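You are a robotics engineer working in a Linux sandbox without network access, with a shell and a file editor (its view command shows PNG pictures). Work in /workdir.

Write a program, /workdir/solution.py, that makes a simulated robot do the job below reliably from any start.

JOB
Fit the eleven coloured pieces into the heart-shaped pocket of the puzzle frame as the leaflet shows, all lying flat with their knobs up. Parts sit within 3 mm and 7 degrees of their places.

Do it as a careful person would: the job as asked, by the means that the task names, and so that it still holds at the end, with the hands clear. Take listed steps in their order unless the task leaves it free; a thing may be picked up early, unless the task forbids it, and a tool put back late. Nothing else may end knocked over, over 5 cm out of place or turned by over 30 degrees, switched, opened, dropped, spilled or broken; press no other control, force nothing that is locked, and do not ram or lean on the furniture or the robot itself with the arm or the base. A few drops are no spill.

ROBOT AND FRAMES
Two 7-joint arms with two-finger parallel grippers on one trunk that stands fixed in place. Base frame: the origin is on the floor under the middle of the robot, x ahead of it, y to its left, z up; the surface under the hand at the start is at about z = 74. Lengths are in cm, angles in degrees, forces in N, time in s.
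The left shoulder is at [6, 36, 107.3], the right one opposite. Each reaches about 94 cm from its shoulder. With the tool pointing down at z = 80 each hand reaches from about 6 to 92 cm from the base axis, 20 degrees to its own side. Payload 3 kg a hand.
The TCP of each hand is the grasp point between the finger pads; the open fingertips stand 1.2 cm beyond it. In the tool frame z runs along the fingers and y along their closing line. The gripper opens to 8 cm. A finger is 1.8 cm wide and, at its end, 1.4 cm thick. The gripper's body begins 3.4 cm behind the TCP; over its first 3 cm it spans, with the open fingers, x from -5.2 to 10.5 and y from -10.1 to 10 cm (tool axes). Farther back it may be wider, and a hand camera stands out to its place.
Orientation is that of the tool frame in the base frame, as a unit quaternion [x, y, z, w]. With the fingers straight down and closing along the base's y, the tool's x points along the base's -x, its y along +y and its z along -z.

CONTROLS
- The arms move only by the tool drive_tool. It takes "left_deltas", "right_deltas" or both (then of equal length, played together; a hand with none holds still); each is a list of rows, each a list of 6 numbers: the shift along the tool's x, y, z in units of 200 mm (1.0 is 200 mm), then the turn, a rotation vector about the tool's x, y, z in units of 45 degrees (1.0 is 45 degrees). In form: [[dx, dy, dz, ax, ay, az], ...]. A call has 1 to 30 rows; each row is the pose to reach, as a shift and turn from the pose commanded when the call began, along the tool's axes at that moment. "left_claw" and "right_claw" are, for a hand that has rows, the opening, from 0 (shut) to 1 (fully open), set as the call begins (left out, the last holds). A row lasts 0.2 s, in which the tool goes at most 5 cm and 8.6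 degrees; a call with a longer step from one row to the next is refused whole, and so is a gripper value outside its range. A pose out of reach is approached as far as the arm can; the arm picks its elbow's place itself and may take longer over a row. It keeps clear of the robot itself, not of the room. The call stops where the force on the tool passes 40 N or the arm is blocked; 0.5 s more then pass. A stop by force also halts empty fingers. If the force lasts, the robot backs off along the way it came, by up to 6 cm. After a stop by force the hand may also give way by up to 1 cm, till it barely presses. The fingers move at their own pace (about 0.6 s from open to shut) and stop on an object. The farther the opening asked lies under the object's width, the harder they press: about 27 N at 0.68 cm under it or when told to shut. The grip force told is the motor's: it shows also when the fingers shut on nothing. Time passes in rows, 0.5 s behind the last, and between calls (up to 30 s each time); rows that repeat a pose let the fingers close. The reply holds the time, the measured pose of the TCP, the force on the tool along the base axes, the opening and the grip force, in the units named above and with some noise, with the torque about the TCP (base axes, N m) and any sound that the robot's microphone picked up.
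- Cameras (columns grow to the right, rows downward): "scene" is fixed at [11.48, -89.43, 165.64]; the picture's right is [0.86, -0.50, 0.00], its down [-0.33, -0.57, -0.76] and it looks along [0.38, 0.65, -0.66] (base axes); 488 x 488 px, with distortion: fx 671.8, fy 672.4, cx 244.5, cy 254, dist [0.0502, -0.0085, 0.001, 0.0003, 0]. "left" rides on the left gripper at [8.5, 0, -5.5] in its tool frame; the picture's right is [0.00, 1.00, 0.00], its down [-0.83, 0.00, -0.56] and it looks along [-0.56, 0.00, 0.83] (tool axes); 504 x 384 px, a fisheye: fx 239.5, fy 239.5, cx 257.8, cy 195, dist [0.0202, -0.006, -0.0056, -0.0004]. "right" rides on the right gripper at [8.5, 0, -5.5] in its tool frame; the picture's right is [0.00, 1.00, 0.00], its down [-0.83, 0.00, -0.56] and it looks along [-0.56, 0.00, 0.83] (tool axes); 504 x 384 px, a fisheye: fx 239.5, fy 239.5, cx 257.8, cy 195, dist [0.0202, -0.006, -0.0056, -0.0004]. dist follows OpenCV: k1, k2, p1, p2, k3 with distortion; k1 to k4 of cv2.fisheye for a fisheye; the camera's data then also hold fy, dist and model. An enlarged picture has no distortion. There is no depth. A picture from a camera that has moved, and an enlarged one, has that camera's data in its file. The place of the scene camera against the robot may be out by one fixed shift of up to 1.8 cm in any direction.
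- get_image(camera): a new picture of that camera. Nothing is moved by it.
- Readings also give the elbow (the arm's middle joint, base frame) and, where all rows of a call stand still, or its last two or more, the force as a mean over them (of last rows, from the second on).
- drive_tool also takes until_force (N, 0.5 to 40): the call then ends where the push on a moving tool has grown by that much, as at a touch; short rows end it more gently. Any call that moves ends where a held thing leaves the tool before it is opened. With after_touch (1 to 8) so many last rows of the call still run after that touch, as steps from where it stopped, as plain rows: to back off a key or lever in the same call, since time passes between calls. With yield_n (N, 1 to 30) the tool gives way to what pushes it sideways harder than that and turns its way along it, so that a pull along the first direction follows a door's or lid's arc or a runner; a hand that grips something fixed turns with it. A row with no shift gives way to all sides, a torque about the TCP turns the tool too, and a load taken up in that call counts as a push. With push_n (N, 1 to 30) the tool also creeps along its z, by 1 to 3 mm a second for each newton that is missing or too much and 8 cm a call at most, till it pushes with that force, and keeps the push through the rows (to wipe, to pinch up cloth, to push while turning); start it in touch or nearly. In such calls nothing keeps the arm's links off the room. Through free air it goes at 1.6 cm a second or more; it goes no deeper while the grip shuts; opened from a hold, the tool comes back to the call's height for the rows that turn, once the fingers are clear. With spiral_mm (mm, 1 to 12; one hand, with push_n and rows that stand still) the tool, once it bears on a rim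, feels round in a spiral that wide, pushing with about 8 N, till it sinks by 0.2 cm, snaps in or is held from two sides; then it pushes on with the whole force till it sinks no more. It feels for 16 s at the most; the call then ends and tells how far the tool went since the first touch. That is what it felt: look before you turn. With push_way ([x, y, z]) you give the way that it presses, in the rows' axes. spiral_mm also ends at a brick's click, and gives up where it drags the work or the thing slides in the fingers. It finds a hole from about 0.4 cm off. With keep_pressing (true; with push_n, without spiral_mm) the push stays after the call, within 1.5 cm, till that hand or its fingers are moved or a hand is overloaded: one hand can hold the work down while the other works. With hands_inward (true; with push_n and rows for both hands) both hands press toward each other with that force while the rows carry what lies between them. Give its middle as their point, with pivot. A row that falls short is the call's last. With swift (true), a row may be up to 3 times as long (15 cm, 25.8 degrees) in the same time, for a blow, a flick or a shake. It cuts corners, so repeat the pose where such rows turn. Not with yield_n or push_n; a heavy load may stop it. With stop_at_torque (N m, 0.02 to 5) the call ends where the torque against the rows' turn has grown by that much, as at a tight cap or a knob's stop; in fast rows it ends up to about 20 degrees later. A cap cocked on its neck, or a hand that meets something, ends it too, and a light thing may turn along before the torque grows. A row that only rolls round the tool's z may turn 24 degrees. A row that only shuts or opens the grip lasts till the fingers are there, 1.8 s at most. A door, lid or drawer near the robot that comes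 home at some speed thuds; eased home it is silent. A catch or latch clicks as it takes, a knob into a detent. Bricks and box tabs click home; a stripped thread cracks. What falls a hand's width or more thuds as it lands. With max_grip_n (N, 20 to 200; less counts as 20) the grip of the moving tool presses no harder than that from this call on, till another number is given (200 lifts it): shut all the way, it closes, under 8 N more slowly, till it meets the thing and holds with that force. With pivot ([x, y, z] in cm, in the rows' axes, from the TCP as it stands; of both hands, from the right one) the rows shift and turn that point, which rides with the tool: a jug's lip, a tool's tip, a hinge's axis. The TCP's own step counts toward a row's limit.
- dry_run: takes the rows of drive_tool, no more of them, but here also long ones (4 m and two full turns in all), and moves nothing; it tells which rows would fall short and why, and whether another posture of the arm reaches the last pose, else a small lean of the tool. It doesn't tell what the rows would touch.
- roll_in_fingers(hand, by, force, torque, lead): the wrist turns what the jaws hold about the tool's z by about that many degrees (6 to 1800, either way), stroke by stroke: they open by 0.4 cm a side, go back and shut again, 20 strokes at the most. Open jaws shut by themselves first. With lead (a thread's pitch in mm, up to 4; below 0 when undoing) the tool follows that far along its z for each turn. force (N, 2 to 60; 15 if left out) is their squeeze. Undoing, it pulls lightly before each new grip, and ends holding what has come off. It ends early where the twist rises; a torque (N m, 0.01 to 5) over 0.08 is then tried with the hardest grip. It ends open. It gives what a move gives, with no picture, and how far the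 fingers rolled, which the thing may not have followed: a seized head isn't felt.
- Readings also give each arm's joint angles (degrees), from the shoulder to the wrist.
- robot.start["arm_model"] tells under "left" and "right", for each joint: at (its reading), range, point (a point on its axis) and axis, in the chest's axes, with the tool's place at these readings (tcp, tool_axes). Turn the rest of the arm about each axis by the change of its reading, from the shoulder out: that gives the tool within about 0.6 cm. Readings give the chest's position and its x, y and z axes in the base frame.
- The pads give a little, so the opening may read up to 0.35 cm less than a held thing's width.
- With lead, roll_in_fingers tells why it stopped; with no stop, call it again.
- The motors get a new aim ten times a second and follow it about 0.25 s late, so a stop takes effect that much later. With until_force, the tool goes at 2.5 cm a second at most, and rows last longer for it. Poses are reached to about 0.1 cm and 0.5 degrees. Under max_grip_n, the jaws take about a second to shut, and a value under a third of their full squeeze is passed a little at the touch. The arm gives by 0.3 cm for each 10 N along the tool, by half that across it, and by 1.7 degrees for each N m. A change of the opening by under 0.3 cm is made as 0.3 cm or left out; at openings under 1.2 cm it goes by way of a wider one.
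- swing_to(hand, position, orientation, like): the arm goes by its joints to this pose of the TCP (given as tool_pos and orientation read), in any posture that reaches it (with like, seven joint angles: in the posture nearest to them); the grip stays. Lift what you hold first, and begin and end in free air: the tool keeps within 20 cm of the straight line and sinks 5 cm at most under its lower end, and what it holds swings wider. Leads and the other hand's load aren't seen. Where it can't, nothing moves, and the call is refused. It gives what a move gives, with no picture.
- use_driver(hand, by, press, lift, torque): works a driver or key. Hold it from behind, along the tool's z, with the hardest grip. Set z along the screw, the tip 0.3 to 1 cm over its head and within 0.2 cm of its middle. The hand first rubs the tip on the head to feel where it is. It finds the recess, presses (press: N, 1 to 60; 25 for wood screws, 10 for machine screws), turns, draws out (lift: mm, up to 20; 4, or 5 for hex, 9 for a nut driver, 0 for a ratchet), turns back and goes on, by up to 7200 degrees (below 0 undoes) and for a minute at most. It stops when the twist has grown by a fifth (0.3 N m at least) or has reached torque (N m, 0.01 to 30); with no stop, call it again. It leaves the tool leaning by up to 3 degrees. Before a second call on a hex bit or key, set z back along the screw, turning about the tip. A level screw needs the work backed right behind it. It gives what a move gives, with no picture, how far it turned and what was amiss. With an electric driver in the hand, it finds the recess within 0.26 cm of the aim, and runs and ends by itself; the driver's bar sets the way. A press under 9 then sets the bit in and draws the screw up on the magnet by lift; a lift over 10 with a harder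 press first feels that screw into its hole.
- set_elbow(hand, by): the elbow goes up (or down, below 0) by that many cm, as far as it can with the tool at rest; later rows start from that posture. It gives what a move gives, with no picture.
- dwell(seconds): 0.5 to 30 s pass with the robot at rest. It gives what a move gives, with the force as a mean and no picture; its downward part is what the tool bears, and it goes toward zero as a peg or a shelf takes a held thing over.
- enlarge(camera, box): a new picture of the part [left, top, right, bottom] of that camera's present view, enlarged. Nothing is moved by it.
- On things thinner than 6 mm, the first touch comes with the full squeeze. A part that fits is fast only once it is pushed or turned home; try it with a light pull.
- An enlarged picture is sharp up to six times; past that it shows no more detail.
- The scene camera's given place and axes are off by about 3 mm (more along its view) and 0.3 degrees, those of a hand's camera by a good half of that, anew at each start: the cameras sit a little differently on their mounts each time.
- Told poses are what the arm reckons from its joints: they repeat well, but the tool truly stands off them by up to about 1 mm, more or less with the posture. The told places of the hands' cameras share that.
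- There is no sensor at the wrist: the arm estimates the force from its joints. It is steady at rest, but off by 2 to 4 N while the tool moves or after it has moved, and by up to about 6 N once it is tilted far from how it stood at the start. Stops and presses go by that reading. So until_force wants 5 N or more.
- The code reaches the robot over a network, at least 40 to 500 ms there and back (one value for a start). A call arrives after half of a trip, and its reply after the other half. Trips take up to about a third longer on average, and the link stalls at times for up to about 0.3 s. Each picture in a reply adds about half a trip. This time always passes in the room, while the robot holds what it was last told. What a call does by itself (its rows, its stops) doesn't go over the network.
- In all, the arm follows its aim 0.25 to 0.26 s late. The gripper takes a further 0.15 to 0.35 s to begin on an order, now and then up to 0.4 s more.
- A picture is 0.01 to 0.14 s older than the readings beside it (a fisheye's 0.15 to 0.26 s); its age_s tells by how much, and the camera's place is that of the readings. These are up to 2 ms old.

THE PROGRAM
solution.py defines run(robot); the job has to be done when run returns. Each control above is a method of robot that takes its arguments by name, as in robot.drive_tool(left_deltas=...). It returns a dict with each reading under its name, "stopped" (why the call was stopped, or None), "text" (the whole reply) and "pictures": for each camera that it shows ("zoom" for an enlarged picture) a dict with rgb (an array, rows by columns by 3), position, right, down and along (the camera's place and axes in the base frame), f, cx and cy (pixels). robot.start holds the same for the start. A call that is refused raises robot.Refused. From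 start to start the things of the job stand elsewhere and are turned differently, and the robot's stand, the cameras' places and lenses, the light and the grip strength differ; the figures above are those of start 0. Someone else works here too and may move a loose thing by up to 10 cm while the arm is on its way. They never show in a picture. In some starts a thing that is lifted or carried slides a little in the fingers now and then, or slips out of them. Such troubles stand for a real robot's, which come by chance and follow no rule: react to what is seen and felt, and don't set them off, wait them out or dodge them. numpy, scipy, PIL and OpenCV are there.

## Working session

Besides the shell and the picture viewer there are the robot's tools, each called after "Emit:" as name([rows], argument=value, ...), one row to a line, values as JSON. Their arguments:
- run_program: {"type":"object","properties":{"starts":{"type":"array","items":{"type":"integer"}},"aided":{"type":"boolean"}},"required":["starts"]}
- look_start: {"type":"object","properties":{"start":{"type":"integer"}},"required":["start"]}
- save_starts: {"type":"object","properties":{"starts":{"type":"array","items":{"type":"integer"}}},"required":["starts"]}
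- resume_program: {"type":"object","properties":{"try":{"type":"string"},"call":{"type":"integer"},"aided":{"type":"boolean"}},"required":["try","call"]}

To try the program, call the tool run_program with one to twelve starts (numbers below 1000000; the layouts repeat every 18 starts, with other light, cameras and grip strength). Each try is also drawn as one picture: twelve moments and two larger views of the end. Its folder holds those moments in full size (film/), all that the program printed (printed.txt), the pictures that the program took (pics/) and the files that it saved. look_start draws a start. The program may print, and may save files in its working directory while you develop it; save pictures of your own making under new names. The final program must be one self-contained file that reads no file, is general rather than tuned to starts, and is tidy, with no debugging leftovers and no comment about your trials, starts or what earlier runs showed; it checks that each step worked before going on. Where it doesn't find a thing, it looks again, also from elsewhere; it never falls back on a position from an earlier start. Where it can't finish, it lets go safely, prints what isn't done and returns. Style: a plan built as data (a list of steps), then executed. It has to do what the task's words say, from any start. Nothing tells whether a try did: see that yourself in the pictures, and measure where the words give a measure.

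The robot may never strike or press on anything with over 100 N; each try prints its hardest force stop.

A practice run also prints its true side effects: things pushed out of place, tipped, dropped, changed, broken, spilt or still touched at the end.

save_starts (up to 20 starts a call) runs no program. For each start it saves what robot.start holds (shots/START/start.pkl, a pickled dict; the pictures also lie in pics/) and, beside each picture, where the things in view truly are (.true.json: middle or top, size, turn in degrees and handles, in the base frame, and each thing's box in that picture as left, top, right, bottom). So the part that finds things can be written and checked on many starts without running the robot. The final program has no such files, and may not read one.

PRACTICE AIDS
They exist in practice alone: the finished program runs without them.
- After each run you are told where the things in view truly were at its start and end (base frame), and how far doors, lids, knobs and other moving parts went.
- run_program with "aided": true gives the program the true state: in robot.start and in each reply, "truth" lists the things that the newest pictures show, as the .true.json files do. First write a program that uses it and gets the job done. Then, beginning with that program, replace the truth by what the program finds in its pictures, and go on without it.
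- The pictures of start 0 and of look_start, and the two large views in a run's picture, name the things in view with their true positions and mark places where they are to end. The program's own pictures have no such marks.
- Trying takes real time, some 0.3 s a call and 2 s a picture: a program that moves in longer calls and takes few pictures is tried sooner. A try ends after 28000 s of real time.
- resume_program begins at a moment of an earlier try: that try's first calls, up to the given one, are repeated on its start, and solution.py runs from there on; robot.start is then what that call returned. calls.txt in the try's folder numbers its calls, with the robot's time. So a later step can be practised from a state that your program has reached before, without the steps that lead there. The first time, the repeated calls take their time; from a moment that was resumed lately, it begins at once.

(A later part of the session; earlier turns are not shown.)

```bash
cd /workdir; cat src/g_job.py
```

```text
# ---------------------------------------------------------------------------------- The job

# Aims are given for the left hand; the right hand takes their mirror image.
REST, REST_JOINTS = (41, 32, 106, -90, 0, 0), (6, -33, 1, 152, 1, 45, 0)
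LOOKOUTS = [(54, 22, 120, 0, 0, 0), (68, 24, 108, 0, 0, 0), (46, 22, 108, 0, 0, 0),
            (56, 30, 116, -25, 10, 0)]
CALIBRATION_TURNS = [(75, 10), (-10, 0), (-95, 25), (-180, 35)]  # Yaw from the arm's line, tilt.
# Heights over the pocket's floor at which a piece halts on its way in.
STAIRS = (1.6, 1.35, 1.05, 0.8, 0.55, 0.35)
# Shifts and turns that are tried in turn where a piece meets an edge on its way in.
NUDGES = [(0, 0, 0), (0, 0, 0), (0.07, 0, 0), (-0.07, 0, 0), (0, 0.07, 0), (0, -0.07, 0),
          (0, 0, 1.5), (0, 0, -1.5)]
HANDOVER = (48, 0)  # Both hands reach this spot in any turn.
DETOUR = 14  # The cost of laying a piece down on its way.
SWEEP = 2.6  # How far a finger draws a knob over that lies just out of reach.
LIKELY, SURE = 0.65, 0.88  # Shares of a piece's edges that fit a view.
ATTEMPTS = 10  # For each step of the plan.


class Job:
    """The steps of the plan, and the moves that they are made of."""

    def __init__(self, robot):
        self.troubles = (Mishap, robot.Refused)
        self.arms = {name: Arm(robot, name) for name in ("left", "right")}
        self.world = World()
        self.arm = self.arms["left"]  # The arm at work,
        self.held = None  # the name of the piece in its fingers,
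        self.grip = None  # and that piece's pose in the tool frame.
        self.pinched = False  # If so, the grip is the pose in which the piece will fall flat.
        self.due = {}  # The pieces whose turn has come, with the grasps tried on each.
        self.laid = []  # Poses in which pieces have been laid down.
        self.last_seen = {}  # Where pieces were when they were lost from sight.
        self.last_yaw = 0.0  # The hand's turn in the last look from above.
        self.calibrated = False

    # Moving

    def travel(self, arm, goal, opening=None):
        """Rise, go over everything to a goal and stay at a safe height there."""
        arm.lift_to(self.world.cruise)
        waypoints = self.world.route(arm, arm.aim, goal)
        if waypoints is None:
            raise Mishap(f"the {arm.name} hand finds no free way")
        arm.move(*waypoints, opening=opening)
        arm.raise_elbow()

    def go_to_post(self, arm, post):
        if norm(arm.own(post) - arm.aim) > 1:
            self.travel(arm, arm.own(post))

    def retire(self, arm):
        """Take an arm to its rest, out of the other's way and into a fresh posture."""
        if norm(arm.own(REST) - arm.aim) > 1:
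            aim = arm.aim
            line = aim[:2] - arm.shoulder[:2]
            aim[:2] -= unit(line) * max(0, norm(line) - 72)
            aim[2] = max(aim[2], self.world.cruise + 7.5)
            with suppress(Mishap):
                self.travel(arm, aim)
            with suppress(Mishap):
                arm.lift_to(aim[2])
            arm.swing(arm.own(REST), REST_JOINTS)

    def make_way_for(self, arm):
        for other in self.arms.values():
            if other is not arm:
                self.retire(other)

    def arms_in_turn(self):
        return sorted(self.arms.values(), key=lambda arm: arm is not self.arm)

    def can_visit(self, arm, stops):
        """Whether an arm can come down on each of these aims in turn."""
        waypoints = [arm.aim]
        for stop in stops:
            route = self.world.route(arm, waypoints[-1], stop)
            if route is None:
                return False
            waypoints += [*route, stop]
        self.make_way_for(arm)
        return arm.could_reach(waypoints[1:])

    # Looking

    def survey(self):
        """Find the leaflet, the frame and all loose pieces, from further lookouts if need be."""
        world = self.world
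        known, world.loose = world.loose, {}
        for lookout in LOOKOUTS:
            for arm in self.arms_in_turn():
                self.go_to_post(arm, lookout)
            views = {arm: arm.photograph() for arm in self.arms.values()}
            leaflet = spot_leaflet(views.values(), world.table)
            world.leaflet = world.leaflet if leaflet is None else leaflet
            missing = ["leaflet"] if world.leaflet is None else []
            missing += [] if self.find_frame(views) else ["frame"]
            if not missing:
                self.find_pieces(views, known)
                missing = self.missing_pieces()
            if not missing:
                return world.set_sides()
        raise Mishap("not found: " + ", ".join(missing))

    def missing_pieces(self):
        return [name for name in PIECES if name not in self.world.pieces()]

    def best_placed(self, views, point):
        """The arms whose views show a point, the nearest first."""
        arms = [arm for arm, view in views.items() if view.shows(point[None])[0]]
        return sorted(arms, key=lambda arm: norm(views[arm].eye - point))

    def find_frame(self, views):
        world = self.world
        rough = spot_frame(views.values(), world.table)
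        for arm in [] if rough is None else self.best_placed(views, rough[:3, 3]):
            world.frame = rough
            view = arm.zoom(rough[:3, 3] + (0, 0, RIM), 16)
            frame, share = world.refine(view, None, rough, (0.5, 0.5, 0.3, 2), (12, 8, 4, 2))
            if share > 0.5:
                world.frame = pose(*frame[:2, 3], world.table, place_of(frame)[3])
                return True
        return False

    def find_pieces(self, views, known):
        """Look at the patches of the missing pieces' colours, first from afar, then closely."""
        world = self.world
        screens = [leaflet_solid(world.leaflet), world.frame_solid()]
        spots = spot_pieces(views.values(), world.table, screens, world.sides)
        for name in self.missing_pieces():
            self.find_on_table(views, name, spots[name], known.get(name))
        if self.missing_pieces():
            spots = spot_pieces(views.values(), world.table, screens[:1], world.sides)
        for name in self.missing_pieces():
            places = spots[name][:2]
            if name in self.last_seen:
                places += [self.last_seen[name], *carry(world.frame, at_height(BORDER / 2, 0))[:, :2]]
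            self.find_fallen(name, places)

    def find_on_table(self, views, name, spots, known):
        """Find a piece that lies flat; the place where it was lost is left for a close look."""
        world = self.world
        if name in self.last_seen:
            spots = [spot for spot in spots if norm(spot - self.last_seen[name]) > 3]
        elif known is not None:
            if any(norm(spot - known[:2, 3]) < 1.5 for spot in spots):
                world.loose[name] = known
                return
            spots = [known[:2, 3], *spots]
        for spot in spots[:4]:
            middle = np.r_[spot, world.table + THICKNESS]
            for arm in self.best_placed(views, middle)[:1]:
                body, share = world.identify(arm.zoom(middle, 5.5), name, (*spot, world.table))
                if share > LIKELY:
                    world.loose[name] = body
                    return

    def find_fallen(self, name, places):
        """Look closely at each place, from up to three sides where the piece seems to be."""
        world = self.world
        for place in places:
            fits = []
            while len(fits) < 3 and all(LIKELY < share < SURE for _, share in fits):
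                view = self.look_at(np.r_[place, world.table + 2], 9)
                if view is None:
                    break
                fits.append(world.identify_fallen(view, name, place))
                place = fits[-1][0][:2, 3]
            body, share = max(fits, key=lambda fit: fit[1], default=(None, 0))
            if share > LIKELY + 0.1:
                world.enter(name, body)
                return

    def look_at(self, point, radius):
        """A view of a disc from above, if possible from another side than the last; or None."""
        tools, options = pose(*point) @ VANTAGES, []
        for arm in self.arms.values():
            aims = arm.aim_for(tools)
            costs = (self.world.cost(arm, tools, WIDE) + 4 * (arm is not self.arm)
                     + 2 * np.cos(np.radians(aims[:, 3] - self.last_yaw - 45)))
            options += [(cost, arm, aim) for cost, aim in zip(costs, aims) if np.isfinite(cost)]
        for _, arm, aim in sorted(options, key=lambda option: option[0]):
            if self.can_visit(arm, [aim]):
                self.arm, self.last_yaw = arm, aim[3]
                self.travel(arm, aim, WIDE)
                return arm.zoom(point, radius)
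        return None

    def calibrate(self, hand):
        """Measure how a camera sits on its hand, and the table's height, on the frame's edges."""
        arm = self.arm = self.arms[hand]
        world, views = self.world, []
        self.make_way_for(arm)
        arm.mount_error = np.eye(4)
        line = world.frame[:2, 3] - arm.shoulder[:2]
        for turn, tilt in CALIBRATION_TURNS:
            xy = arm.shoulder[:2] + unit(line) * min(norm(line), 77 if turn < -150 else 68)
            yaw = np.degrees(np.arctan2(line[1], line[0])) + arm.side * turn
            self.travel(arm, np.array([*xy, world.table + 20, yaw, tilt, 0]))
            views.append(arm.zoom(world.frame[:3, 3] + (0, 0, RIM), 13))

        def placing(numbers):
            """The frame moves by four numbers, the camera by six, and each view a little more."""
            errors = numbers[4:10] + numbers[10:].reshape(-1, 6)
            return [view.camera @ inv(view.camera @ pose(*error)) @ world.frame @ pose(*numbers[:4])
                    for view, error in zip(views, errors)]

        spread = [0.5, 0.5, 0.04 if self.calibrated else 0.5, 2] + [0.2] * 6
        spread += [0.02, 0.02, 0.02, 0.04, 0.04, 0.04] * len(views)
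        edges = [world.edges_of(view, None, world.frame) for view in views]
        numbers, share = fit_edges(views, edges, placing, spread, (16, 10, 6, 3, 2, 2))
        if share < 0.85:
            raise Mishap("the frame isn't where it was")
        arm.mount_error = pose(*numbers[4:10])
        world.frame = world.frame @ pose(*numbers[:4])
        world.set_table(world.frame[2, 3])
        self.calibrated = True

    def inspect_pocket(self, view):
        """Measure the frame and the pieces in it anew; gives the pieces that are seen to lie flat."""
        world = self.world
        held = {self.held: view.tool @ self.grip} if self.held else {}
        frame, share = world.refine(view, None, world.frame, (0.2, 0.2, 0.03, 1),
                                    (8, 5, 3, 2, 2), held)
        if share < 0.6:
            raise Mishap("the frame isn't where it was")
        world.frame, seen = frame, []
        for name, body in world.seated.items():
            near = world.refine(view, name, frame @ body, (0.03, 0.03, 0, 0.6), (4, 3, 2, 2), held)
            far = world.refine(view, name, frame @ body, (0.15, 0.15, 0, 2), (10, 6, 4, 2, 2), held)
            body, share = far if far[1] > near[1] + 0.1 else near
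            if share > 0.6:
                world.seated[name] = inv(frame) @ body
                seen.append(name)
        return seen

    def review(self):
        """Look into the pocket from two sides; gives the error of each piece in it."""
        world = self.world
        errors = {name: [] for name in world.seated}
        for _ in range(2):
            view = self.look_at(world.frame[:3, 3] + (0, 0, RIM), 10)
            if view is None:
                raise Mishap("no hand can look into the frame")
            for name in self.inspect_pocket(view):
                errors[name].append(error_of(name, world.seated[name]))
        errors = {name: np.mean(found, axis=0) for name, found in errors.items() if found}
        self.reject([name for name in world.seated
                     if name not in errors or not acceptable(errors[name])])
        return errors

    def reject(self, names):
        """Strike pieces from the list of those in their places."""
        for name in names:
            self.last_seen[name] = (self.world.frame @ self.world.seated.pop(name))[:2, 3]
        if names:
            raise Mishap("not seen lying flat and in place: " + ", ".join(names))

    def inspect_grip(self, view=None):
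        """Measure how the held piece sits in the fingers; False if it can't be made out."""
        arm, name, world = self.arm, self.held, self.world
        self.feel_grip()
        if self.pinched:
            return False
        view = view or arm.zoom(carry(arm.tool @ self.grip, np.array([(0, 0, 1.2)]))[0], 4.2)

        def refine(grip, spread, reaches):
            def placing(numbers):
                x, y, z, spin, pitch, roll = numbers
                return [view.tool @ pose(x, y, z, 0, pitch, roll) @ grip @ pose(0, 0, 0, spin)]

            edges = world.edges_of(view, name, view.tool @ grip)
            numbers, share = fit_edges([view], [edges], placing, spread, reaches)
            return inv(view.tool) @ placing(numbers)[0], share

        grip, share = refine(self.grip, (0.03, 0.015, 0.015, 0.7, 0.2, 0.1), (5, 3, 2, 2))
        if share < 0.8:
            slips = grid([0, 0.4, 0.8], range(-24, 25, 8), range(-20, 21, 10))
            guesses = (view.tool @ pose(0, 0, 0, 0, slips[:, 1]) @ self.grip
                       @ pose(0, 0, -slips[:, 0], slips[:, 2]))
            ranked = view.rank([(body, world.edges_of(view, name, body)) for body in guesses], 0.06)
            for body in [view.tool @ grip, *ranked[:6]]:
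                other = inv(view.tool) @ body
                other = pose(0, self.grip[1, 3] - other[1, 3]) @ other
                other, _ = refine(other, (0.2, 0.015, 0.2, 5, 4, 0.1), (10, 6, 4))
                other, fitting = refine(other, (0.1, 0.015, 0.1, 2, 2, 0.1), (3, 2, 2))
                if fitting > share + 0.08:
                    grip, share = other, fitting
        if share > 0.55:
            self.grip = grip
        return share > 0.55

    def grip_is_sound(self):
        low, high = (0.8, 7.5) if self.pinched else (1.0, 1.5)
        return low < self.arm.opening < high

    def feel_grip(self):
        if not self.grip_is_sound():
            raise Mishap(f"the {self.held} piece isn't in the fingers as it should be")

    # Planning

    def grasp_costs(self, arm, name, body, sweep=0.0):
        """For each grasp, the cost of taking the piece at a pose and of putting it in its place."""
        world = self.world
        tools = body @ GRASPS @ pose(0, sweep)
        take = world.cost(arm, tools, WIDE + 1.8 * abs(sweep), name, world.on_frame(body))
        put = np.full(len(GRASPS), np.inf)
        able = np.isfinite(take)
        put[able] = world.cost(arm, world.frame @ home_of(name) @ GRASPS[able], NARROW, name, True)
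        return take, 1.5 * put

    def choose_grasp(self, name):
        """An arm, a grasp and a sweep that bring a piece to its place or, failing that, nearer.

        With a sweep the hand comes down that far to a side, and a finger draws the knob over.
        """
        world, body = self.world, self.world.loose[name]
        for sweeps in ([0.0], [-SWEEP, SWEEP]):
            options = []
            for arm, sweep in product(self.arms.values(), sweeps):
                take, put = self.grasp_costs(arm, name, body, sweep)
                starts = arm.aim_for(body @ GRASPS @ pose(0, sweep))
                ends = arm.aim_for(world.frame @ home_of(name) @ GRASPS)
                turning = np.abs(ends[:, 3] - starts[:, 3]) + np.abs(starts[:, 3] - arm.aim[3])
                for grasp in self.due[name]:
                    take += 3 * np.exp(-norm(GRASPS - grasp, axis=(1, 2)) ** 2 / 0.1)
                choices = [(1, take + DETOUR)]
                choices += [(2, take + put + turning / 400)] if is_level(body) else []
                for legs, costs in choices:
                    options += [(costs[k], arm, GRASPS[k], sweep, [starts[k], ends[k]][:legs])
                                for k in np.argsort(costs)[:12] if np.isfinite(costs[k])]
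            for _, arm, grasp, sweep, stops in sorted(options, key=lambda option: option[0]):
                if self.can_visit(arm, stops):
                    return arm, grasp, sweep
        raise Mishap(f"no hand reaches the {name} piece")

    def choose_pinch(self, name):
        """An arm, a grasp and an opening for a piece that has tipped over."""
        world, body, options = self.world, self.world.loose[name], []
        tools, extra, opening = pinches(name, body)
        for arm in self.arms.values():
            costs = world.cost(arm, tools, opening, name) + extra
            options += [(cost, arm, tool) for cost, tool in zip(costs, tools) if np.isfinite(cost)]
        for _, arm, tool in sorted(options, key=lambda option: option[0]):
            if self.can_visit(arm, [arm.aim_for(tool)]):
                return arm, inv(body) @ tool, opening
        raise Mishap(f"no hand reaches the {name} piece")

    def choose_spot(self, distance):
        """A pose on the table for the held piece, if possible one from which it goes home.

        It should be at least that distance from the frame, and unlike those chosen before.
        """
        arm, name, world = self.arm, self.held, self.world
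        spots, turns = world.free_spots(name), np.arange(-180, 180, 20)
        bodies = pose(*spots.T[:, :, None], place_of(arm.command @ self.grip)[3] + turns)
        costs = arm.strain(bodies @ inv(self.grip)) + np.abs(turns) / 200
        costs += norm(spots[:, :2] - HANDOVER, axis=1)[:, None] / 4
        costs += 2 * (distance - distance_to(world.frame_solid(), spots))[:, None].clip(0)
        for body in self.laid[-3:]:
            costs += 4 * np.exp(-norm((bodies - body) * (6, 6, 6, 1), axis=(2, 3)) ** 2 / 30)
        bodies = bodies.reshape(-1, 4, 4)[np.argsort(costs, axis=None)[:150]]
        bodies = bodies[np.isfinite(world.cost(arm, bodies @ inv(self.grip), WIDE, name))][:24]

        def onward(body):
            costs = [sum(self.grasp_costs(other, name, body)).min() for other in self.arms.values()]
            return min(*costs, DETOUR)

        for body in [*sorted(bodies[:8], key=onward), *bodies[8:]]:
            if self.can_visit(arm, [arm.aim_for(body @ inv(self.grip))]):
                self.laid.append(body)
                return body
        raise Mishap(f"there is no free spot for the {name} piece")

    def can_deliver(self):
        """Whether the piece can go to its place the way it is held."""
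        tool = self.world.frame @ home_of(self.held) @ inv(self.grip)
        cost = self.world.cost(self.arm, tool[None], NARROW, self.held, True)[0]
        return 1.5 * cost < DETOUR and self.can_visit(self.arm, [self.arm.aim_for(tool)])

    # Handling

    def reach_for(self, name, arm, grasp, opening):
        """Bring the open fingers to a loose piece; False if it lies otherwise than was thought."""
        world = self.world
        self.arm, expected = arm, world.loose[name]
        self.travel(arm, arm.aim_for(expected @ grasp), opening)
        self.last_seen[name] = expected[:2, 3]
        view = arm.zoom(carry(expected, np.array([(0, 0, THICKNESS)]))[0], 5)
        if is_level(expected):
            body, share = world.identify(view, name, expected[:3, 3])
        else:
            body, share = world.best_fit(view, name, [expected], UNBOUND, (16, 10, 6, 3))
        if share < LIKELY:
            raise Mishap(f"the {name} piece isn't where it was")
        world.loose[name] = body
        if np.abs((body - expected) * (7, 7, 7, 1)).max() > 1:
            return False
        aim = np.r_[arm.aim_for(body @ grasp)[:5], arm.aim[5]]
        arm.move(above(aim, 2.5), step=1.5)
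        arm.move(aim, step=0.5, until_force=15)
        return True

    def pick(self, name):
        """Take a loose piece by its knob and lift it."""
        arm, grasp, sweep = self.choose_grasp(name)
        if self.reach_for(name, arm, grasp @ pose(0, sweep), WIDE + 1.8 * abs(sweep)):
            self.due[name].append(grasp)
            for opening in (6.0, 4.0, 2.0, 0.0) if sweep else (0.0,):
                arm.set_fingers(opening)
            self.held, self.grip, self.pinched = name, inv(grasp), False
            self.feel_grip()
            self.measure_grip(self.world.loose.pop(name))
            arm.lift_to(self.world.cruise)
            self.feel_grip()

    def pinch(self, name):
        """Take a piece that has tipped over by its faces and lift it."""
        arm, grasp, opening = self.choose_pinch(name)
        if self.reach_for(name, arm, grasp, opening):
            arm.set_fingers(0)
            self.held, self.pinched = name, True
            self.feel_grip()
            arm.lift_to(self.world.cruise)
            self.grip = inv(laying_for(np.sign(grasp[2, 1]), min(8, arm.opening + 4)))

    def measure_grip(self, body):
        """Measure the piece in the shut fingers while it still lies, near a pose."""
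        arm = self.arm
        view, share = arm.zoom(body[:3, 3] + (0, 0, THICKNESS), 4.2), 0
        if is_level(body):
            body = pose(*-arm.tool[:2, 1] * (inv(arm.tool) @ body)[1, 3]) @ body
            body, share = self.world.refine(view, self.held, body, (0.1, 0.1, 0.02, 2),
                                            (12, 8, 4, 2, 2))
            self.grip = inv(view.tool) @ body
        if share < 0.7:
            self.inspect_grip(view)

    def let_go(self, opening):
        """Open the fingers and lift the hand away."""
        self.last_seen[self.held] = self.arm.tool[:2, 3]
        self.held = None
        self.arm.set_fingers(opening)
        self.arm.lift_to(self.world.cruise)

    def set_down(self, distance=0):
        """Lay the held piece on a free spot of the table, that far from the frame if possible."""
        arm, name = self.arm, self.held
        self.inspect_grip()
        body = self.choose_spot(distance)
        self.travel(arm, arm.aim_for(body @ inv(self.grip)))
        self.inspect_grip()
        aim = arm.aim_for(body @ inv(self.grip))
        arm.move(above(aim, 2.0), step=1.5)
        with suppress(Mishap):  # The piece may touch the table before the move ends.
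            arm.move(aim, step=0.3, until_force=10)
        self.world.loose[name] = body
        self.let_go(min(8, arm.opening + 4) if self.pinched else WIDE)

    def steer(self, body, bias):
        """Move the held piece to a pose, and learn from the arm's miss what to add next time.

        Gives that miss: x, y and z, and the turn about the vertical.
        """
        arm = self.arm
        aim = arm.aim_for(body @ inv(self.grip))
        aim[:4] += bias
        arm.move(aim, step=1.0)
        miss = place_of(arm.tool @ self.grip) - place_of(body)
        miss[3] = wrap(miss[3])
        bias -= 0.5 * miss * (1, 1, 0, 1)
        return miss

    def lower_in(self, nudge):
        """Lower the held piece into its gap in small steps; False if it meets an edge."""
        arm, world = self.arm, self.world
        entry, seat, room = world.ways_in(self.held)
        entry = world.frame @ entry @ pose(*nudge[:2], 0, nudge[2])
        self.steer(entry @ pose(0, 0, 1.9), np.zeros(4))
        if not self.inspect_grip():
            return False
        bias, misses = np.zeros(4), []
        for height in STAIRS:
            for _ in range(4 if height == STAIRS[1] else 1):
                misses.append(self.steer(entry @ pose(0, 0, height), bias))
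                if norm(misses[-1][:2]) + 0.05 * abs(misses[-1][3]) < max(0.5 * room, 0.035):
                    break
            if misses[-1][2] - misses[:2][-1][2] > 0.16:
                return False
        bias[2] = -misses[-1][2]
        self.inspect_grip()
        body = inv(entry) @ arm.tool @ self.grip
        if lean_of(body) > 3 or body[2, 3] > STAIRS[-1] + 0.2:
            return False
        for height in (0.15, 0.05):
            self.steer(world.frame @ seat @ pose(0, 0, height), bias)
        return True

    def insert(self):
        """Carry the held piece to the frame and put it in its place."""
        arm, name, world = self.arm, self.held, self.world
        self.travel(arm, arm.aim_for(world.frame @ home_of(name) @ inv(self.grip)))
        for nudge in NUDGES:
            middle = (world.frame @ home_of(name))[:3, 3] + (0, 0, THICKNESS)
            if not self.inspect_grip():
                raise Mishap(f"the {name} piece can't be made out in the fingers")
            self.inspect_pocket(arm.zoom(middle, 9))
            if self.lower_in(nudge):
                x, y, _, yaw = place_of(inv(world.frame) @ arm.tool @ self.grip)
                world.seated[name] = pose(x, y, FLOOR, yaw)
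                self.let_go(NARROW)
                seen = self.inspect_pocket(arm.zoom(middle, 8))
                if name not in seen or not acceptable(error_of(name, world.seated[name])):
                    self.reject([name])
                return
            arm.lift_to(world.cruise)
        raise Mishap(f"the {name} piece doesn't go in")

    def bring_home(self, name):
        """Bring a piece to its place, by way of the table where one grasp won't do."""
        for _ in range(8):
            body = self.world.loose[name]
            (self.pinch if lean_of(body) > TIPPED else self.pick)(name)
            if self.held and is_level(body) and self.can_deliver():
                return self.insert()
            if self.held:
                self.set_down()
        raise Mishap(f"no hand brings the {name} piece to its place")

    def catch_up(self):
        """Put in all pieces whose turn has come, in their order."""
        for name in self.due:
            if name not in self.world.seated:
                self.bring_home(name)

    def free_hands(self):
        """Get the hands empty and clear of everything."""
        arm = self.arm
        if self.held and not self.grip_is_sound():
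            self.let_go(max(WIDE, min(8, arm.opening + 1)))
        for other in self.arms_in_turn():
            with suppress(Mishap):
                other.lift_to(self.world.cruise + (0 if self.held else 4))
            if other.stalled:
                self.retire(other)
        if self.held:
            self.set_down(distance=15)

    def recover(self):
        """Find out how things stand after a mishap."""
        self.free_hands()
        self.survey()
        if self.world.seated and not any(map(self.world.on_frame, self.world.loose.values())):
            self.review()

    # Steps, besides survey and calibrate

    def fit(self, name):
        self.due.setdefault(name, [])
        self.catch_up()

    def check(self):
        """Make sure that every piece lies flat and in its place."""
        self.catch_up()
        for name, error in self.review().items():
            print(f"{name}: {10 * norm(error[:2]):.1f} mm and {abs(error[2]):.1f} degrees off")

    def withdraw(self):
        self.free_hands()
        for arm in self.arms_in_turn():
            self.retire(arm)

    def carry_out(self, step, *arguments):
        """Do a step; after a mishap, look over the table again and try once more."""
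        for attempt in range(ATTEMPTS):
            try:
                if attempt and step != "withdraw":
                    self.recover()
                getattr(self, step)(*arguments)
                return True
            except self.troubles as mishap:
                print(" ".join([step, *arguments]) + f": {mishap}")
        return False


def run(robot):
    job = Job(robot)
    for index, step in enumerate(PLAN):
        if not job.carry_out(*step):
            job.carry_out("withdraw")
            print("Not done:", "; ".join(" ".join(left) for left in PLAN[index:]))
            return
    print("All eleven pieces lie in their places.")
```

```bash
cd /workdir; cat src/c_vision.py src/d_survey.py src/z_dev.py dev/drop_hook.py
```

```text
# ------------------------------------------------------------------------ Edges in pictures

GLANCING = 0.16


class Edges:
    """Points on a body's edges with their directions (the body on the left) and weights."""

    def __init__(self, points, directions, weights):
        used = weights > 0
        self.points, self.directions, self.weights = points[used], directions[used], weights[used]

    def only(self, kept):
        return Edges(self.points, self.directions, self.weights * kept)

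    def __add__(self, other):
        return Edges(np.vstack([self.points, other.points]),
                     np.vstack([self.directions, other.directions]),
                     np.r_[self.weights, other.weights])


def along_sides(outline, spacing, eye):
    """Points on an outline, their directions, and the cosine at which their walls face the eye."""
    outline = np.array(outline)
    points, directions = [], []
    for start, end in zip(outline, np.roll(outline, -1, axis=0)):
        count = int(norm(end - start) / spacing)
        points.append(np.linspace(start, end, count + 2)[1:-1])
        directions.append(np.tile(unit(end - start), (count, 1)))
    points, directions = np.vstack(points), np.vstack(directions)
    facing = (unit(eye - at_height(points, 1))[:, :2] * directions[:, ::-1] * (1, -1)).sum(1)
    return points, at_height(directions, 0), facing


def slab_edges(name, eye):
    """The edges of a piece without its knob, for an eye above it, given in its own frame.

    Silhouettes count most: a crease shows as a glint and a foot lies in its own shadow.
    A wall that is seen at a glancing angle mirrors what is round it, so its top is the edge.
    """
    outline = np.array(PIECES[name].outline)
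    xy, directions, facing = along_sides(outline, 0.15, eye)
    top = at_height(xy, THICKNESS - BEVEL)
    crease = top + BEVEL * (np.cross((0, 0, 1), directions) + (0, 0, 1))
    edges = Edges(top, directions, np.select([facing < 0, facing < GLANCING], [1.0, 0.4]))
    edges += Edges(crease, directions, 0.25 * (facing > GLANCING))
    edges += Edges(at_height(xy, BEVEL), directions, 0.6 * (facing > GLANCING))
    shows = (unit(eye - at_height(outline, 1))[:, :2] * outward(outline)).sum(1) > GLANCING
    for corner, rising in zip(outline, 1.0 * np.roll(shows, 1) - shows):
        if rising:
            edges += Edges(at_height([corner] * 4, np.linspace(0.3, 0.9, 4)),
                           np.tile((0, 0, rising), (4, 1)), np.full(4, 0.4))
    return edges


def knob_edges(eye):
    """The edges of a knob: the rim of its end and, seen from a side, its flanks."""
    ring = circle(1.0, 28)
    facing = ring @ eye[:2] / abs(eye[2] - KNOB_TOP)
    chamfer = 0.1 * (facing > -1)
    points = at_height(ring * (KNOB_RADIUS - 0.1 + chamfer)[:, None], KNOB_TOP - chamfer)
    onward = at_height(ring[:, ::-1] * (-1, 1), 0)
    if eye[2] > KNOB_TOP:
        edges = Edges(points, onward, np.where(facing < 0, 0.6, 0.3))
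    else:
        edges = Edges(points, -onward, 0.6 * (facing > 0))
    for side in (-1, 1) if unit(eye)[2] < 0.5 else ():
        flank = side * KNOB_RADIUS * unit(eye[1::-1] * (-1, 1))
        edges += Edges(at_height([flank] * 9, np.linspace(1.6, 2.8, 9)),
                       np.tile((0, 0, side), (9, 1)), np.full(9, 0.6))
    return edges


def piece_edges(name, eye):
    """The edges of a piece that show from an eye given in its own frame."""
    knob = knob_edges(eye)
    if eye[2] > THICKNESS / 2:
        slab = slab_edges(name, eye)
        edges = slab.only(~hidden(eye, slab.points, [KNOB], 0.1)) + knob
    else:
        slab = slab_edges(name, eye * (1, 1, -1) + (0, 0, THICKNESS))
        edges = knob.only(~hidden(eye, knob.points, [body_solid(name, np.eye(4))], 0.1))
        edges += Edges(slab.points * (1, 1, -1) + (0, 0, THICKNESS),
                       slab.directions * (-1, -1, 1), slab.weights)
    foreshortening = np.sqrt(1 - (edges.directions @ unit(eye)) ** 2)
    return edges.only((foreshortening / 0.8).clip(0, 1))


def frame_edges(eye):
    """The edges of the frame's top, for an eye given in its own frame."""
    parts = [along_sides(outline, 0.3, eye) for outline in (BORDER, HEART[::-1])]
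    xy, directions, facing = (np.concatenate(part) for part in zip(*parts))
    return Edges(at_height(xy, RIM), directions, np.where(facing < 0, 1.0, 0.15))


class View:
    """A picture from a hand's camera, with the poses of camera and tool as it was taken."""

    def __init__(self, picture, mount_error, opening):
        self.lens = picture
        self.rgb = picture["rgb"].astype(np.float32)
        axes = np.column_stack([picture["right"], picture["down"], picture["along"]])
        told = pose(*picture["position"])
        told[:3, :3] = Rotation.from_matrix(axes).as_matrix()
        self.tool = told @ inv(CAMERA)
        self.camera = told @ mount_error
        self.eye = self.camera[:3, 3]
        self.hand = [block(box) @ inv(self.tool) for box in finger_boxes(opening) + HAND[:1]]

    def pixels(self, points, body=np.eye(4)):
        return project(self.lens, carry(inv(self.camera) @ body, points))

    def on_level(self, pixel, z):
        """The point at a given height that a pixel of an enlarged picture shows."""
        centred = (pixel - (self.lens["cx"], self.lens["cy"])) / self.lens["f"]
        ray = self.camera[:3, :3] @ np.r_[centred, 1]
        return self.eye + ray * (z - self.eye[2]) / ray[2]

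    def eye_from(self, body):
        return (inv(body) @ self.camera)[:3, 3]

    def shows(self, points):
        """Which points lie in the picture and not behind the hand."""
        pixels = self.pixels(points)
        within = ((pixels > 8) & (pixels < np.array(self.rgb.shape[1::-1]) - 9)).all(1)
        ahead = unit(points - self.eye) @ self.camera[:3, 2] > 0.5
        return within & ahead & ~hidden(self.eye, points, self.hand, 0.1)

    def trace(self, edges, body):
        """The pixels of a body's edges and the outward normals there."""
        pixels = self.pixels(edges.points, body)
        along = unit(self.pixels(edges.points + 0.01 * edges.directions, body) - pixels)
        return pixels, along[:, ::-1] * (-1, 1)

    def colours(self, pixels):
        return np.stack([map_coordinates(self.rgb[..., k], [pixels[..., 1], pixels[..., 0]],
                                         order=1, mode="nearest") for k in range(3)], -1)

    def match(self, edges, body, reach):
        """Where, within reach of each expected edge point, the body's colour ends.

        Gives these pixels, the normals and the weights, which are 0 where no edge shows.
        """
        pixels, normals = self.trace(edges, body)
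        steps = np.arange(-reach - 4, reach + 3, 0.5)
        lines = pixels[:, None] + steps[:, None] * normals[:, None]
        aside = normals[:, None, ::-1] * (1, -1)
        profiles = np.mean([self.colours(lines + k * aside) for k in (-1.5, 0, 1.5)], axis=0)
        slopes = 2 * norm(gaussian_filter1d(profiles, 1.5, axis=1, order=1), axis=2)
        shades = np.log(profiles + 15)
        change = np.roll(shades, 5, axis=1) - shades[:, :1]
        unusual = (shades[:, 0] - np.median(shades[:, 0], axis=0)).var(1)[:, None] / 0.3
        likeness = np.exp(-change.var(2) / 0.06 - change.mean(2) ** 2 / 0.7 - unusual)
        peaks = (slopes >= np.roll(slopes, 1, 1)) & (slopes > np.roll(slopes, -1, 1))
        scores = (np.sqrt(slopes) * likeness * (peaks & (slopes > 2) & (np.abs(steps) <= reach))
                  * np.exp(-0.5 * (steps / reach) ** 2))
        best = scores.argmax(1).clip(1, len(steps) - 2)
        before, top, after = (slopes[np.arange(len(best)), best + k] for k in (-1, 0, 1))
        shifts = steps[best] + 0.25 * (after - before) / np.maximum(2 * top - before - after, 1e-3)
        return pixels + shifts[:, None] * normals, normals, edges.weights * (scores.max(1) > 0.5)

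    def rank(self, guesses, slack, name=None):
        """Guesses (pose, edges), each shifted to where it fits best; the likeliest come first.

        The slack is the greatest shift, as a share of the picture's width. Given the name of
        a piece, a guess also counts for the area of that piece's colour which it covers.
        """
        size = 168
        small = cv2.resize(self.rgb, (size, size), interpolation=cv2.INTER_AREA)
        scale, border = self.rgb.shape[1] / size, int(size * slack)
        dx, dy = (cv2.Sobel(np.log(small + 15), -1, *order) for order in ((1, 0), (0, 1)))
        field = np.dstack([(dx * dx - dy * dy).sum(2), (2 * dx * dy).sum(2)])
        field = cv2.GaussianBlur(field / ((dx * dx + dy * dy).sum(2)[..., None] + 0.5), (0, 0), 0.8)
        if name:
            change = colour_change(small / np.median(small, axis=(0, 1)), PIECES[name].colour)
            likeness = np.exp(-change.var(2) / 0.04 - change.mean(2) ** 2 / 0.5)
            field = np.dstack([field, (likeness - 0.45) / 500])
        field = np.pad(field, [(border, border)] * 2 + [(0, 0)])
        ranked = []
        for body, edges in guesses:
            pixels, normals = self.trace(edges, body)
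            (column, row), (nx, ny) = (pixels / scale).astype(int).clip(0, size - 1).T, normals.T
            marks = np.array([nx * nx - ny * ny, 2 * nx * ny]) * edges.weights
            template = np.zeros((size, size, field.shape[2]), np.float32)
            for points in (corners_of(name), KNOB_CORNERS) if name else ():
                hull = cv2.convexHull((self.pixels(points, body) / scale).astype(np.int32))
                cv2.fillConvexPoly(template, hull, (0, 0, 1))
            np.add.at(template[..., :2], (row, column), marks.T / (edges.weights.sum() + 15))
            _, score, _, corner = cv2.minMaxLoc(cv2.matchTemplate(field, template, cv2.TM_CCORR))
            middle = carry(body, np.array([(0, 0, THICKNESS)]))
            pixel = self.pixels(middle)[0] + (np.array(corner) - border) * scale
            shift = self.on_level(pixel, middle[0, 2]) - middle[0]
            ranked.append((score, pose(*shift) @ body))
        return [body for _, body in sorted(ranked, key=lambda item: -item[0])]


def colour_change(shades, colours):
    """How shades differ from colours, in each channel; both are multiples of the table's."""
    return np.log(shades + 0.15) - np.log(np.float32(colours) + 0.15)


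def project(lens, points):
    """The pixels of points given in a camera's frame."""
    flat = points[:, :2] / np.maximum(points[:, 2:], 1e-3)
    if lens.get("model") == "fisheye":
        angle = np.arctan(norm(flat, axis=1, keepdims=True))
        flat = unit(flat) * angle * np.polyval([*lens["dist"][::-1], 1], angle ** 2)
    return flat * (lens["f"], lens.get("fy", lens["f"])) + (lens["cx"], lens["cy"])


def fit_edges(views, edges, placing, spread, reaches):
    """Fit numbers, expected to be 0 within their spread, to the edges that the views show.

    placing(numbers) gives the body's pose for each view. Returns the numbers and the share
    of the edges that they explain.
    """
    spread = np.array(spread, float)
    numbers = np.zeros(len(spread))
    total = sum(part.weights.sum() for part in edges)
    if total < 8:
        return numbers, 0.0
    for reach in reaches:
        matches = [view.match(part, body, reach)
                   for view, part, body in zip(views, edges, placing(numbers * spread))]
        pixels, normals, weights = (np.concatenate(part) for part in zip(*matches))

        def misses(trial):
            expected = [view.pixels(part.points, body)
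                        for view, part, body in zip(views, edges, placing(trial * spread))]
            return ((np.concatenate(expected) - pixels) * normals).sum(1)

        before = misses(numbers)
        slopes = np.column_stack([(misses(numbers + nudge) - before) * 100
                                  for nudge in np.eye(len(spread)) / 100])
        step = np.zeros(len(spread))
        for _ in range(8):
            trust = weights / (1 + ((before + slopes @ step) / (0.3 * reach)) ** 2) ** 2
            belief = 1 / (1 + ((numbers + step) / 3) ** 2)
            step = -np.linalg.solve(slopes.T * trust @ slopes + np.diag(belief),
                                    slopes.T @ (trust * before) + belief * numbers)
        numbers += step
    return numbers * spread, weights[np.abs(misses(numbers)) < 1.3].sum() / total


# --------------------------------------------------------------------- The table from above

CELL = 0.25
MAP_X, MAP_Y = np.arange(24, 112, CELL), np.arange(-72, 72, CELL)


def table_map(views, z, screens=()):
    """The level z from above, in multiples of the table's colour (1 where no view shows it)."""
    points = at_height(grid(MAP_X, MAP_Y), z)
    shades, nearest = np.ones(points.shape, np.float32), np.full(len(points), np.inf)
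    for view in views:
        seen = view.shows(points) & ~hidden(view.eye, points, screens, 0.5)
        distance = np.where(seen, norm(points - view.eye, axis=1), np.inf)
        colours = view.colours(view.pixels(points))
        colours /= np.median(colours[distance <= np.percentile(distance[seen], 60)], axis=0)
        shades[distance < nearest] = colours[distance < nearest]
        nearest = np.minimum(nearest, distance)
    return shades.reshape(len(MAP_X), len(MAP_Y), 3)


def best_match(feature, pattern, radius, yaws):
    """Score, x, y and yaw at which a pattern fits a map of values from 0 to 1 best.

    pattern(xy) gives the points that should read 1 and those that should read 0.
    """
    span = np.arange(-radius, radius + CELL / 2, CELL)
    padded = np.pad(feature.astype(np.float32), len(span) // 2)
    high, low = pattern(grid(span, span))
    upright = (high / high.sum() - low / low.sum()).reshape(len(span), -1).astype(np.float32)
    found = []
    for yaw in yaws:
        turn = cv2.getRotationMatrix2D((len(span) // 2,) * 2, float(yaw), 1)
        template = cv2.warpAffine(upright, turn, upright.shape)
        _, score, _, (j, i) = cv2.minMaxLoc(cv2.matchTemplate(padded, template, cv2.TM_CCORR))
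        found.append((score, MAP_X[i], MAP_Y[j], yaw))
    return max(found)


def spot_frame(views, table):
    """The frame's rough pose, by its pale top round the pocket; None if it doesn't show."""
    def pattern(xy):
        border, pocket = depth_in(BORDER, xy), depth_in(HEART, xy)
        return (border > 0) & (pocket < 0), (np.abs(border + 1) < 1) | (np.abs(pocket - 1.5) < 1.5)

    pale = ((table_map(views, table + RIM).min(2) - 1.05) / 0.25).clip(0, 1)
    score, x, y, yaw = best_match(pale, pattern, 17, range(-180, 180, 3))
    return pose(x, y, table, yaw) if score > 0.45 else None


def spot_leaflet(views, table):
    """The leaflet's pose, by the warm white along its foot; None if it doesn't show."""
    def pattern(xy):
        x, y = xy[:, 0], np.abs(xy[:, 1]) - LEAFLET_WIDTH / 2
        foot = (x > 0) & (x < 1.5)
        return foot & (y < 0), (x > -1.5) & (x < 0) & (y < 0) | foot & (y > 0) & (y < 4)

    shades = table_map(views, table)
    warmth = shades[..., 0] / (shades[..., 2] + 1e-3)
    paper = ((warmth - 1.02) / 0.1).clip(0, 1) * (shades[..., 2] > 0.6)
    score, x, y, yaw = best_match(paper, pattern, 26, range(-30, 31))
    return pose(x, y, table, yaw) if score > 0.3 else None


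def patches_in(mask, doubts, width):
    """Doubt, x and y of the piece-sized patches that are left when narrower parts are cut off."""
    mask = cv2.morphologyEx(mask, cv2.MORPH_OPEN, np.ones((width, width)))
    count, labels, stats, middles = cv2.connectedComponentsWithStats(mask)
    lengths, areas = stats[:, 2:4].max(1) * CELL, stats[:, 4] * CELL ** 2
    return [(np.median(doubts[labels == label]) + (np.log(areas[label] / 17) / 0.4) ** 2,
             *(middles[label, ::-1] * CELL + (MAP_X[0], MAP_Y[0])))
            for label in range(1, count) if areas[label] > 4 and lengths[label] < 11]


def spot_pieces(views, table, screens, sides):
    """For each piece the middles of the patches of its colour, the likeliest first."""
    shades = table_map(views, table + THICKNESS, screens)
    sheen = cv2.medianBlur((100 * shades).clip(0, 255).astype(np.uint8), 41) / 100
    changes = (colour_change(shades, colour)
               for colour in [piece.colour for piece in PIECES.values()] + [(1, 1, 1), sheen])
    doubts = np.array([change.var(2) / 0.01 + change.mean(2) ** 2 / 0.06 for change in changes])
    spots = {name: [] for name in PIECES}
    for name, doubt in zip(PIECES, doubts):
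        mask = (doubt <= doubts.min(0).clip(None, 12)).astype(np.uint8)
        mask = cv2.morphologyEx(mask, cv2.MORPH_CLOSE, np.ones((3, 3)))
        for _, *spot in sorted(patches_in(mask, doubt, 3) + patches_in(mask, doubt + 4, 7)):
            if sides[0] < spot[1] < sides[1] and all(norm(spot - at) > 2 for at in spots[name]):
                spots[name].append(np.array(spot))
    return spots


# ======================= development harness (not part of the final program) =======================
import pickle as _pk, time as _time, traceback as _tb
import copy as _copy
_JOB = []; _LOG = []; _T = {'clock': 0.0}
np.set_printoptions(suppress=True, precision=2, linewidth=200)
_say = open('trace.txt', 'w')
def _note(*a):
    print('%6.1f' % _T['clock'], *a, file=_say, flush=True)
class _Spy:
    def __init__(s, r): s._r = r; s.start = r.start; s.Refused = r.Refused; _LOG.append(('start', {}, _pack(r.start), None))
    def __getattr__(s, n):
        f = getattr(s._r, n)
        def g(**k):
            j = _JOB[0]; st = _copy.deepcopy(dict(world=vars(j.world), held=j.held, grip=j.grip, arms={h: (a.mount_error, a.opening) for h, a in j.arms.items()})) if n in ('enlarge', 'get_image') else None
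            r = f(**k); _LOG.append((n, k, _pack(r), st)); _T['clock'] = r.get('clock', _T['clock']); _T['n'] = len(_LOG) - 1
            if r.get('stopped'): _note('STOP', r['stopped'])
            if n == 'dry_run' and any('short' in key for key in r): _note('dry', r['text'][:300].replace('\n', ' '))
            for h, sd in (('left', 1), ('right', -1)):
                if h + '_elbow' in r: _T['elbow' + h] = max(_T.get('elbow' + h, 0), sd * r[h + '_elbow'][1]); _T['low' + h] = min(_T.get('low' + h, 200), r[h + '_elbow'][2])
            return r
        return g
def _pack(r):
    r = dict(r)
    if r.get('pictures'): r['pictures'] = {c: dict(p, rgb=cv2.imencode('.png', p['rgb'])[1]) for c, p in r['pictures'].items()}
    return r
def _wrap(cls, name, show):
    f = getattr(cls, name)
    def g(s, *a, **k):
        before = show(s, a, None, None) if getattr(show, 'pre', False) else None
        r = f(s, *a, **k); t = show(s, a, r, before)
        if t is not None: _note('#%d' % _T.get('n', 0), name, *t)
        return r
    setattr(cls, name, g)
def _grip(s, a, r, before):
    if before is None: return s.grip.copy()
    d = inv(before) @ s.grip
    return [s.held, 'change', place_of(d), 'lean %.1f' % lean_of(d), 'share', _T['share'], 'SLIP' if norm(d[:3, 3]) > .1 or lean_of(d) > 1.5 or abs(place_of(d)[3]) > 2 else '']
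_grip.pre = True
_fe = fit_edges
def fit_edges(*a):
    r = _fe(*a); _T['share'] = round(float(r[1]), 2); _SH.append(_T['share']); return r
_SH = []
_wrap(Job, 'inspect_grip', _grip)
_wrap(Job, 'calibrate', lambda s, a, r, b: [a[0], s.arm.mount_error[:3, 3], Rotation.from_matrix(s.arm.mount_error[:3, :3]).as_rotvec(degrees=True), place_of(s.world.frame), _T['share']])
_wrap(Job, 'survey', lambda s, a, r, b: [place_of(s.world.frame), place_of(s.world.leaflet), np.array(s.world.sides), ' '.join('%s(%.0f %.0f %.0f)' % (n[:3], *place_of(b)[[0, 1, 3]]) for n, b in s.world.loose.items())])
_wrap(Job, 'choose_grasp', lambda s, a, r, b: [a[0], r[0].name, r[2], r[0].aim_for(s.world.loose[a[0]] @ r[1]), r[0].aim_for(s.world.frame @ home_of(a[0]) @ r[1])])
_wrap(Job, 'choose_spot', lambda s, a, r, b: [place_of(r)])
_wrap(Job, 'pick', lambda s, a, r, b: [a[0], s.held, s.arm.opening, _T['share'], s.held and (s.grip @ [0, 0, 2.65, 1])[:3], s.arm.reading[s.arm.name + '_joint angles']])
_wrap(Job, 'steer', lambda s, a, r, b: ['h %.2f' % ((inv(s.world.frame) @ a[0])[2, 3] - FLOOR), r * (10, 10, 10, 1), s.arm.reading[s.arm.name + '_ft_force']])
_wrap(Job, 'lower_in', lambda s, a, r, b: [s.held, a[0], r])
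_wrap(Job, 'inspect_pocket', lambda s, a, r, b: [place_of(s.world.frame), ' '.join('%s(%.1f %.1f %.1f|%.0f)' % (n[:3], *(error_of(n, s.world.seated[n]) * (10, 10, 1)), 100 * max(_SH[len(_SH) - 2 * (len(s.world.seated) - k):][:2])) for k, n in enumerate(s.world.seated))])
_wrap(World, 'ways_in', lambda s, a, r, b: [a[0], *[place_of(inv(home_of(a[0])) @ x)[[0, 1, 3]] * (10, 10, 1) for x in r[:2]], 'room %.2f' % (10 * r[2])])
_wrap(World, 'identify', lambda s, a, r, b: [a[1], place_of(r[0]), 'share %.2f' % r[1]] if r[1] < .8 or a[0].eye[2] < 100 else None)
_wrap(World, 'identify_fallen', lambda s, a, r, b: [a[1], a[2], place_of(r[0]), 'lean %.1f' % lean_of(r[0]), 'share %.2f' % r[1]])
_wrap(World, 'best_fit', lambda s, a, r, b: [a[1], place_of(r[0]), 'lean %.1f' % lean_of(r[0]), 'share %.2f' % r[1]] if len(a[2]) == 1 else None)
_wrap(Job, 'choose_pinch', lambda s, a, r, b: [a[0], r[0].name, r[0].aim_for(s.world.loose[a[0]] @ r[1]), r[2]])
_wrap(Job, 'pinch', lambda s, a, r, b: [a[0], s.held, s.arm.opening])
_wrap(Job, 'set_down', lambda s, a, r, b: [s.pinched])
_J = Job.__init__
def _ji(s, r): _JOB.append(s); _J(s, r)
Job.__init__ = _ji
_M = Mishap.__init__
def _mi(s, *a): _M(s, *a); _note('#%d' % _T.get('n', 0), 'MISHAP', *a)
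Mishap.__init__ = _mi
_run = run
def run(robot):
    t = _time.time()
    try: _run(_Spy(robot))
    finally:
        _pk.dump(_LOG, open('log.pkl', 'wb'))
        print('real %.0f s, cpu %.0f s' % (_time.time() - t, _time.process_time()), {k: round(v, 1) for k, v in _T.items()})


# ======================= recovery practice (development only) =======================
_ins = Job.insert; _dropped = set()
def _drop_insert(s):
    rng = np.random.default_rng(int(abs(s.arm.command[:3, 3].sum()) * 1000))
    if s.held in _dropped: return _ins(s)
    _dropped.add(s.held)
    arm = s.arm; goal = arm.aim_for(s.world.frame @ home_of(s.held) @ inv(s.grip)); goal[2] = s.world.cruise
    way = unit(arm.aim[:2] - goal[:2]); start = goal.copy(); start[:2] += way * rng.choice([0.5, 3, 6, 9, 12, 15]); start[3] += np.clip(arm.aim[3] - goal[3], -60, 60) * rng.random() * norm(start - goal) / 15
    if rng.random() < .6:
        start[2] += 3; goal[2] += 3; start[4:] += (rng.uniform(0, 45) - goal[4], rng.choice([-1, 1]) * rng.uniform(15, 35)); goal[4:] = start[4:]
    if not s.can_visit(arm, [start, goal]): return _ins(s)
    s.travel(arm, start); _note('DROP', s.held, norm(start[:2] - goal[:2]), start[4:])
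    arm.move(goal, opening=2.0); arm.set_fingers(0); s.feel_grip()
Job.insert = _drop_insert
```

```bash
cd /workdir/dev; cat h1.py; python3 h1.py 015_start1 right 315 345; ls ../runs | tail -30
```

```text
exec(open('lib.py').read())
run,h,a,b=sys.argv[1],sys.argv[2],int(sys.argv[3]),int(sys.argv[4])
L=pickle.load(open(f'/workdir/runs/{run}/log.pkl','rb'))
for i in range(a,min(b,len(L))):
    n,k,r,st=L[i]
    if h+'_tool_pos' in r and (h+'_deltas' in k or k.get('hand')==h or i==0): print(i,n,r['clock'],len(k.get(h+'_deltas',[])),r[h+'_tool_pos'],r[h+'_joint angles'],r[h+'_elbow'],(r.get('stopped') or '')[:60],[v[:90] for q,v in r.items() if 'out of reach' in q and isinstance(v,str)])
315 drive_tool 670.5 5 [68.55, 5.58, 86.6] [18.6, 52.6, 22.0, 72.0, -20.6, 59.2, -146.4] [33.19, -23.6, 120.39]  []
316 drive_tool 676.7 27 [54.01, -21.97, 120.03] [9.8, -11.3, 5.9, 112.1, 1.2, 79.2, 15.5] [7.7, -34.78, 139.9]  []
324 drive_tool 694.0 12 [73.41, -2.84, 93.0] [19.0, 45.8, 10.6, 71.4, -8.7, 63.5, 0.2] [32.31, -25.3, 123.52]  []
327 drive_tool 723.1 22 [72.57, -3.32, 85.19] [3.4, 55.1, 32.7, 74.8, -31.2, 59.1, -136.6] [35.58, -29.79, 119.7]  []
328 set_elbow 724.6 0 [72.57, -3.36, 85.24] [18.8, 49.9, 10.0, 76.2, -9.4, 54.8, -146.8] [33.4, -25.11, 121.51]  ['row 1']
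330 drive_tool 727.2 6 [72.52, -3.4, 81.17] [19.0, 53.8, 9.8, 75.5, -10.2, 51.7, -146.4] [34.19, -24.8, 119.38]  []
331 drive_tool 729.8 9 [72.46, -3.35, 78.7] [19.1, 56.4, 9.7, 74.7, -10.7, 49.9, -146.2] [34.71, -24.61, 117.99]  []
332 drive_tool 731.2 1 [72.71, -3.02, 79.85] [19.0, 55.8, 10.0, 74.2, -10.3, 50.6, -146.4] [34.61, -24.72, 118.41]  []
333 drive_tool 733.8 9 [72.54, -3.31, 88.01] [17.9, 47.5, 11.5, 76.2, -10.1, 57.3, -146.4] [32.9, -25.62, 122.7]  []
334 drive_tool 735.7 5 [70.55, -4.27, 92.69] [16.5, 39.5, 12.6, 83.1, -9.5, 58.5, -146.3] [30.7, -26.78, 126.59]  []
335 swing_to 739.0 0 [40.99, -32.0, 105.99] [41.1, -40.7, -32.0, 152.6, -22.4, 65.2, -64.5] [-2.69, -49.4, 135.81]  []
336 drive_tool 742.9 15 [53.98, -22.02, 120.04] [33.1, -11.7, -15.3, 112.1, -3.0, 79.3, 18.6] [8.39, -37.11, 139.9]  []
009_start29
009_start31
009_start34
010_start6
012_start1
012_start16
012_start6
012_start7
013_start36
013_start38
013_start39
013_start40
013_start41
013_start43
013_start44
013_start45
013_start46
013_start47
013_start48
013_start49
014_start1
014_start16
014_start23
014_start24
014_start25
014_start6
015_start1
015_start16
015_start23
015_start24
```

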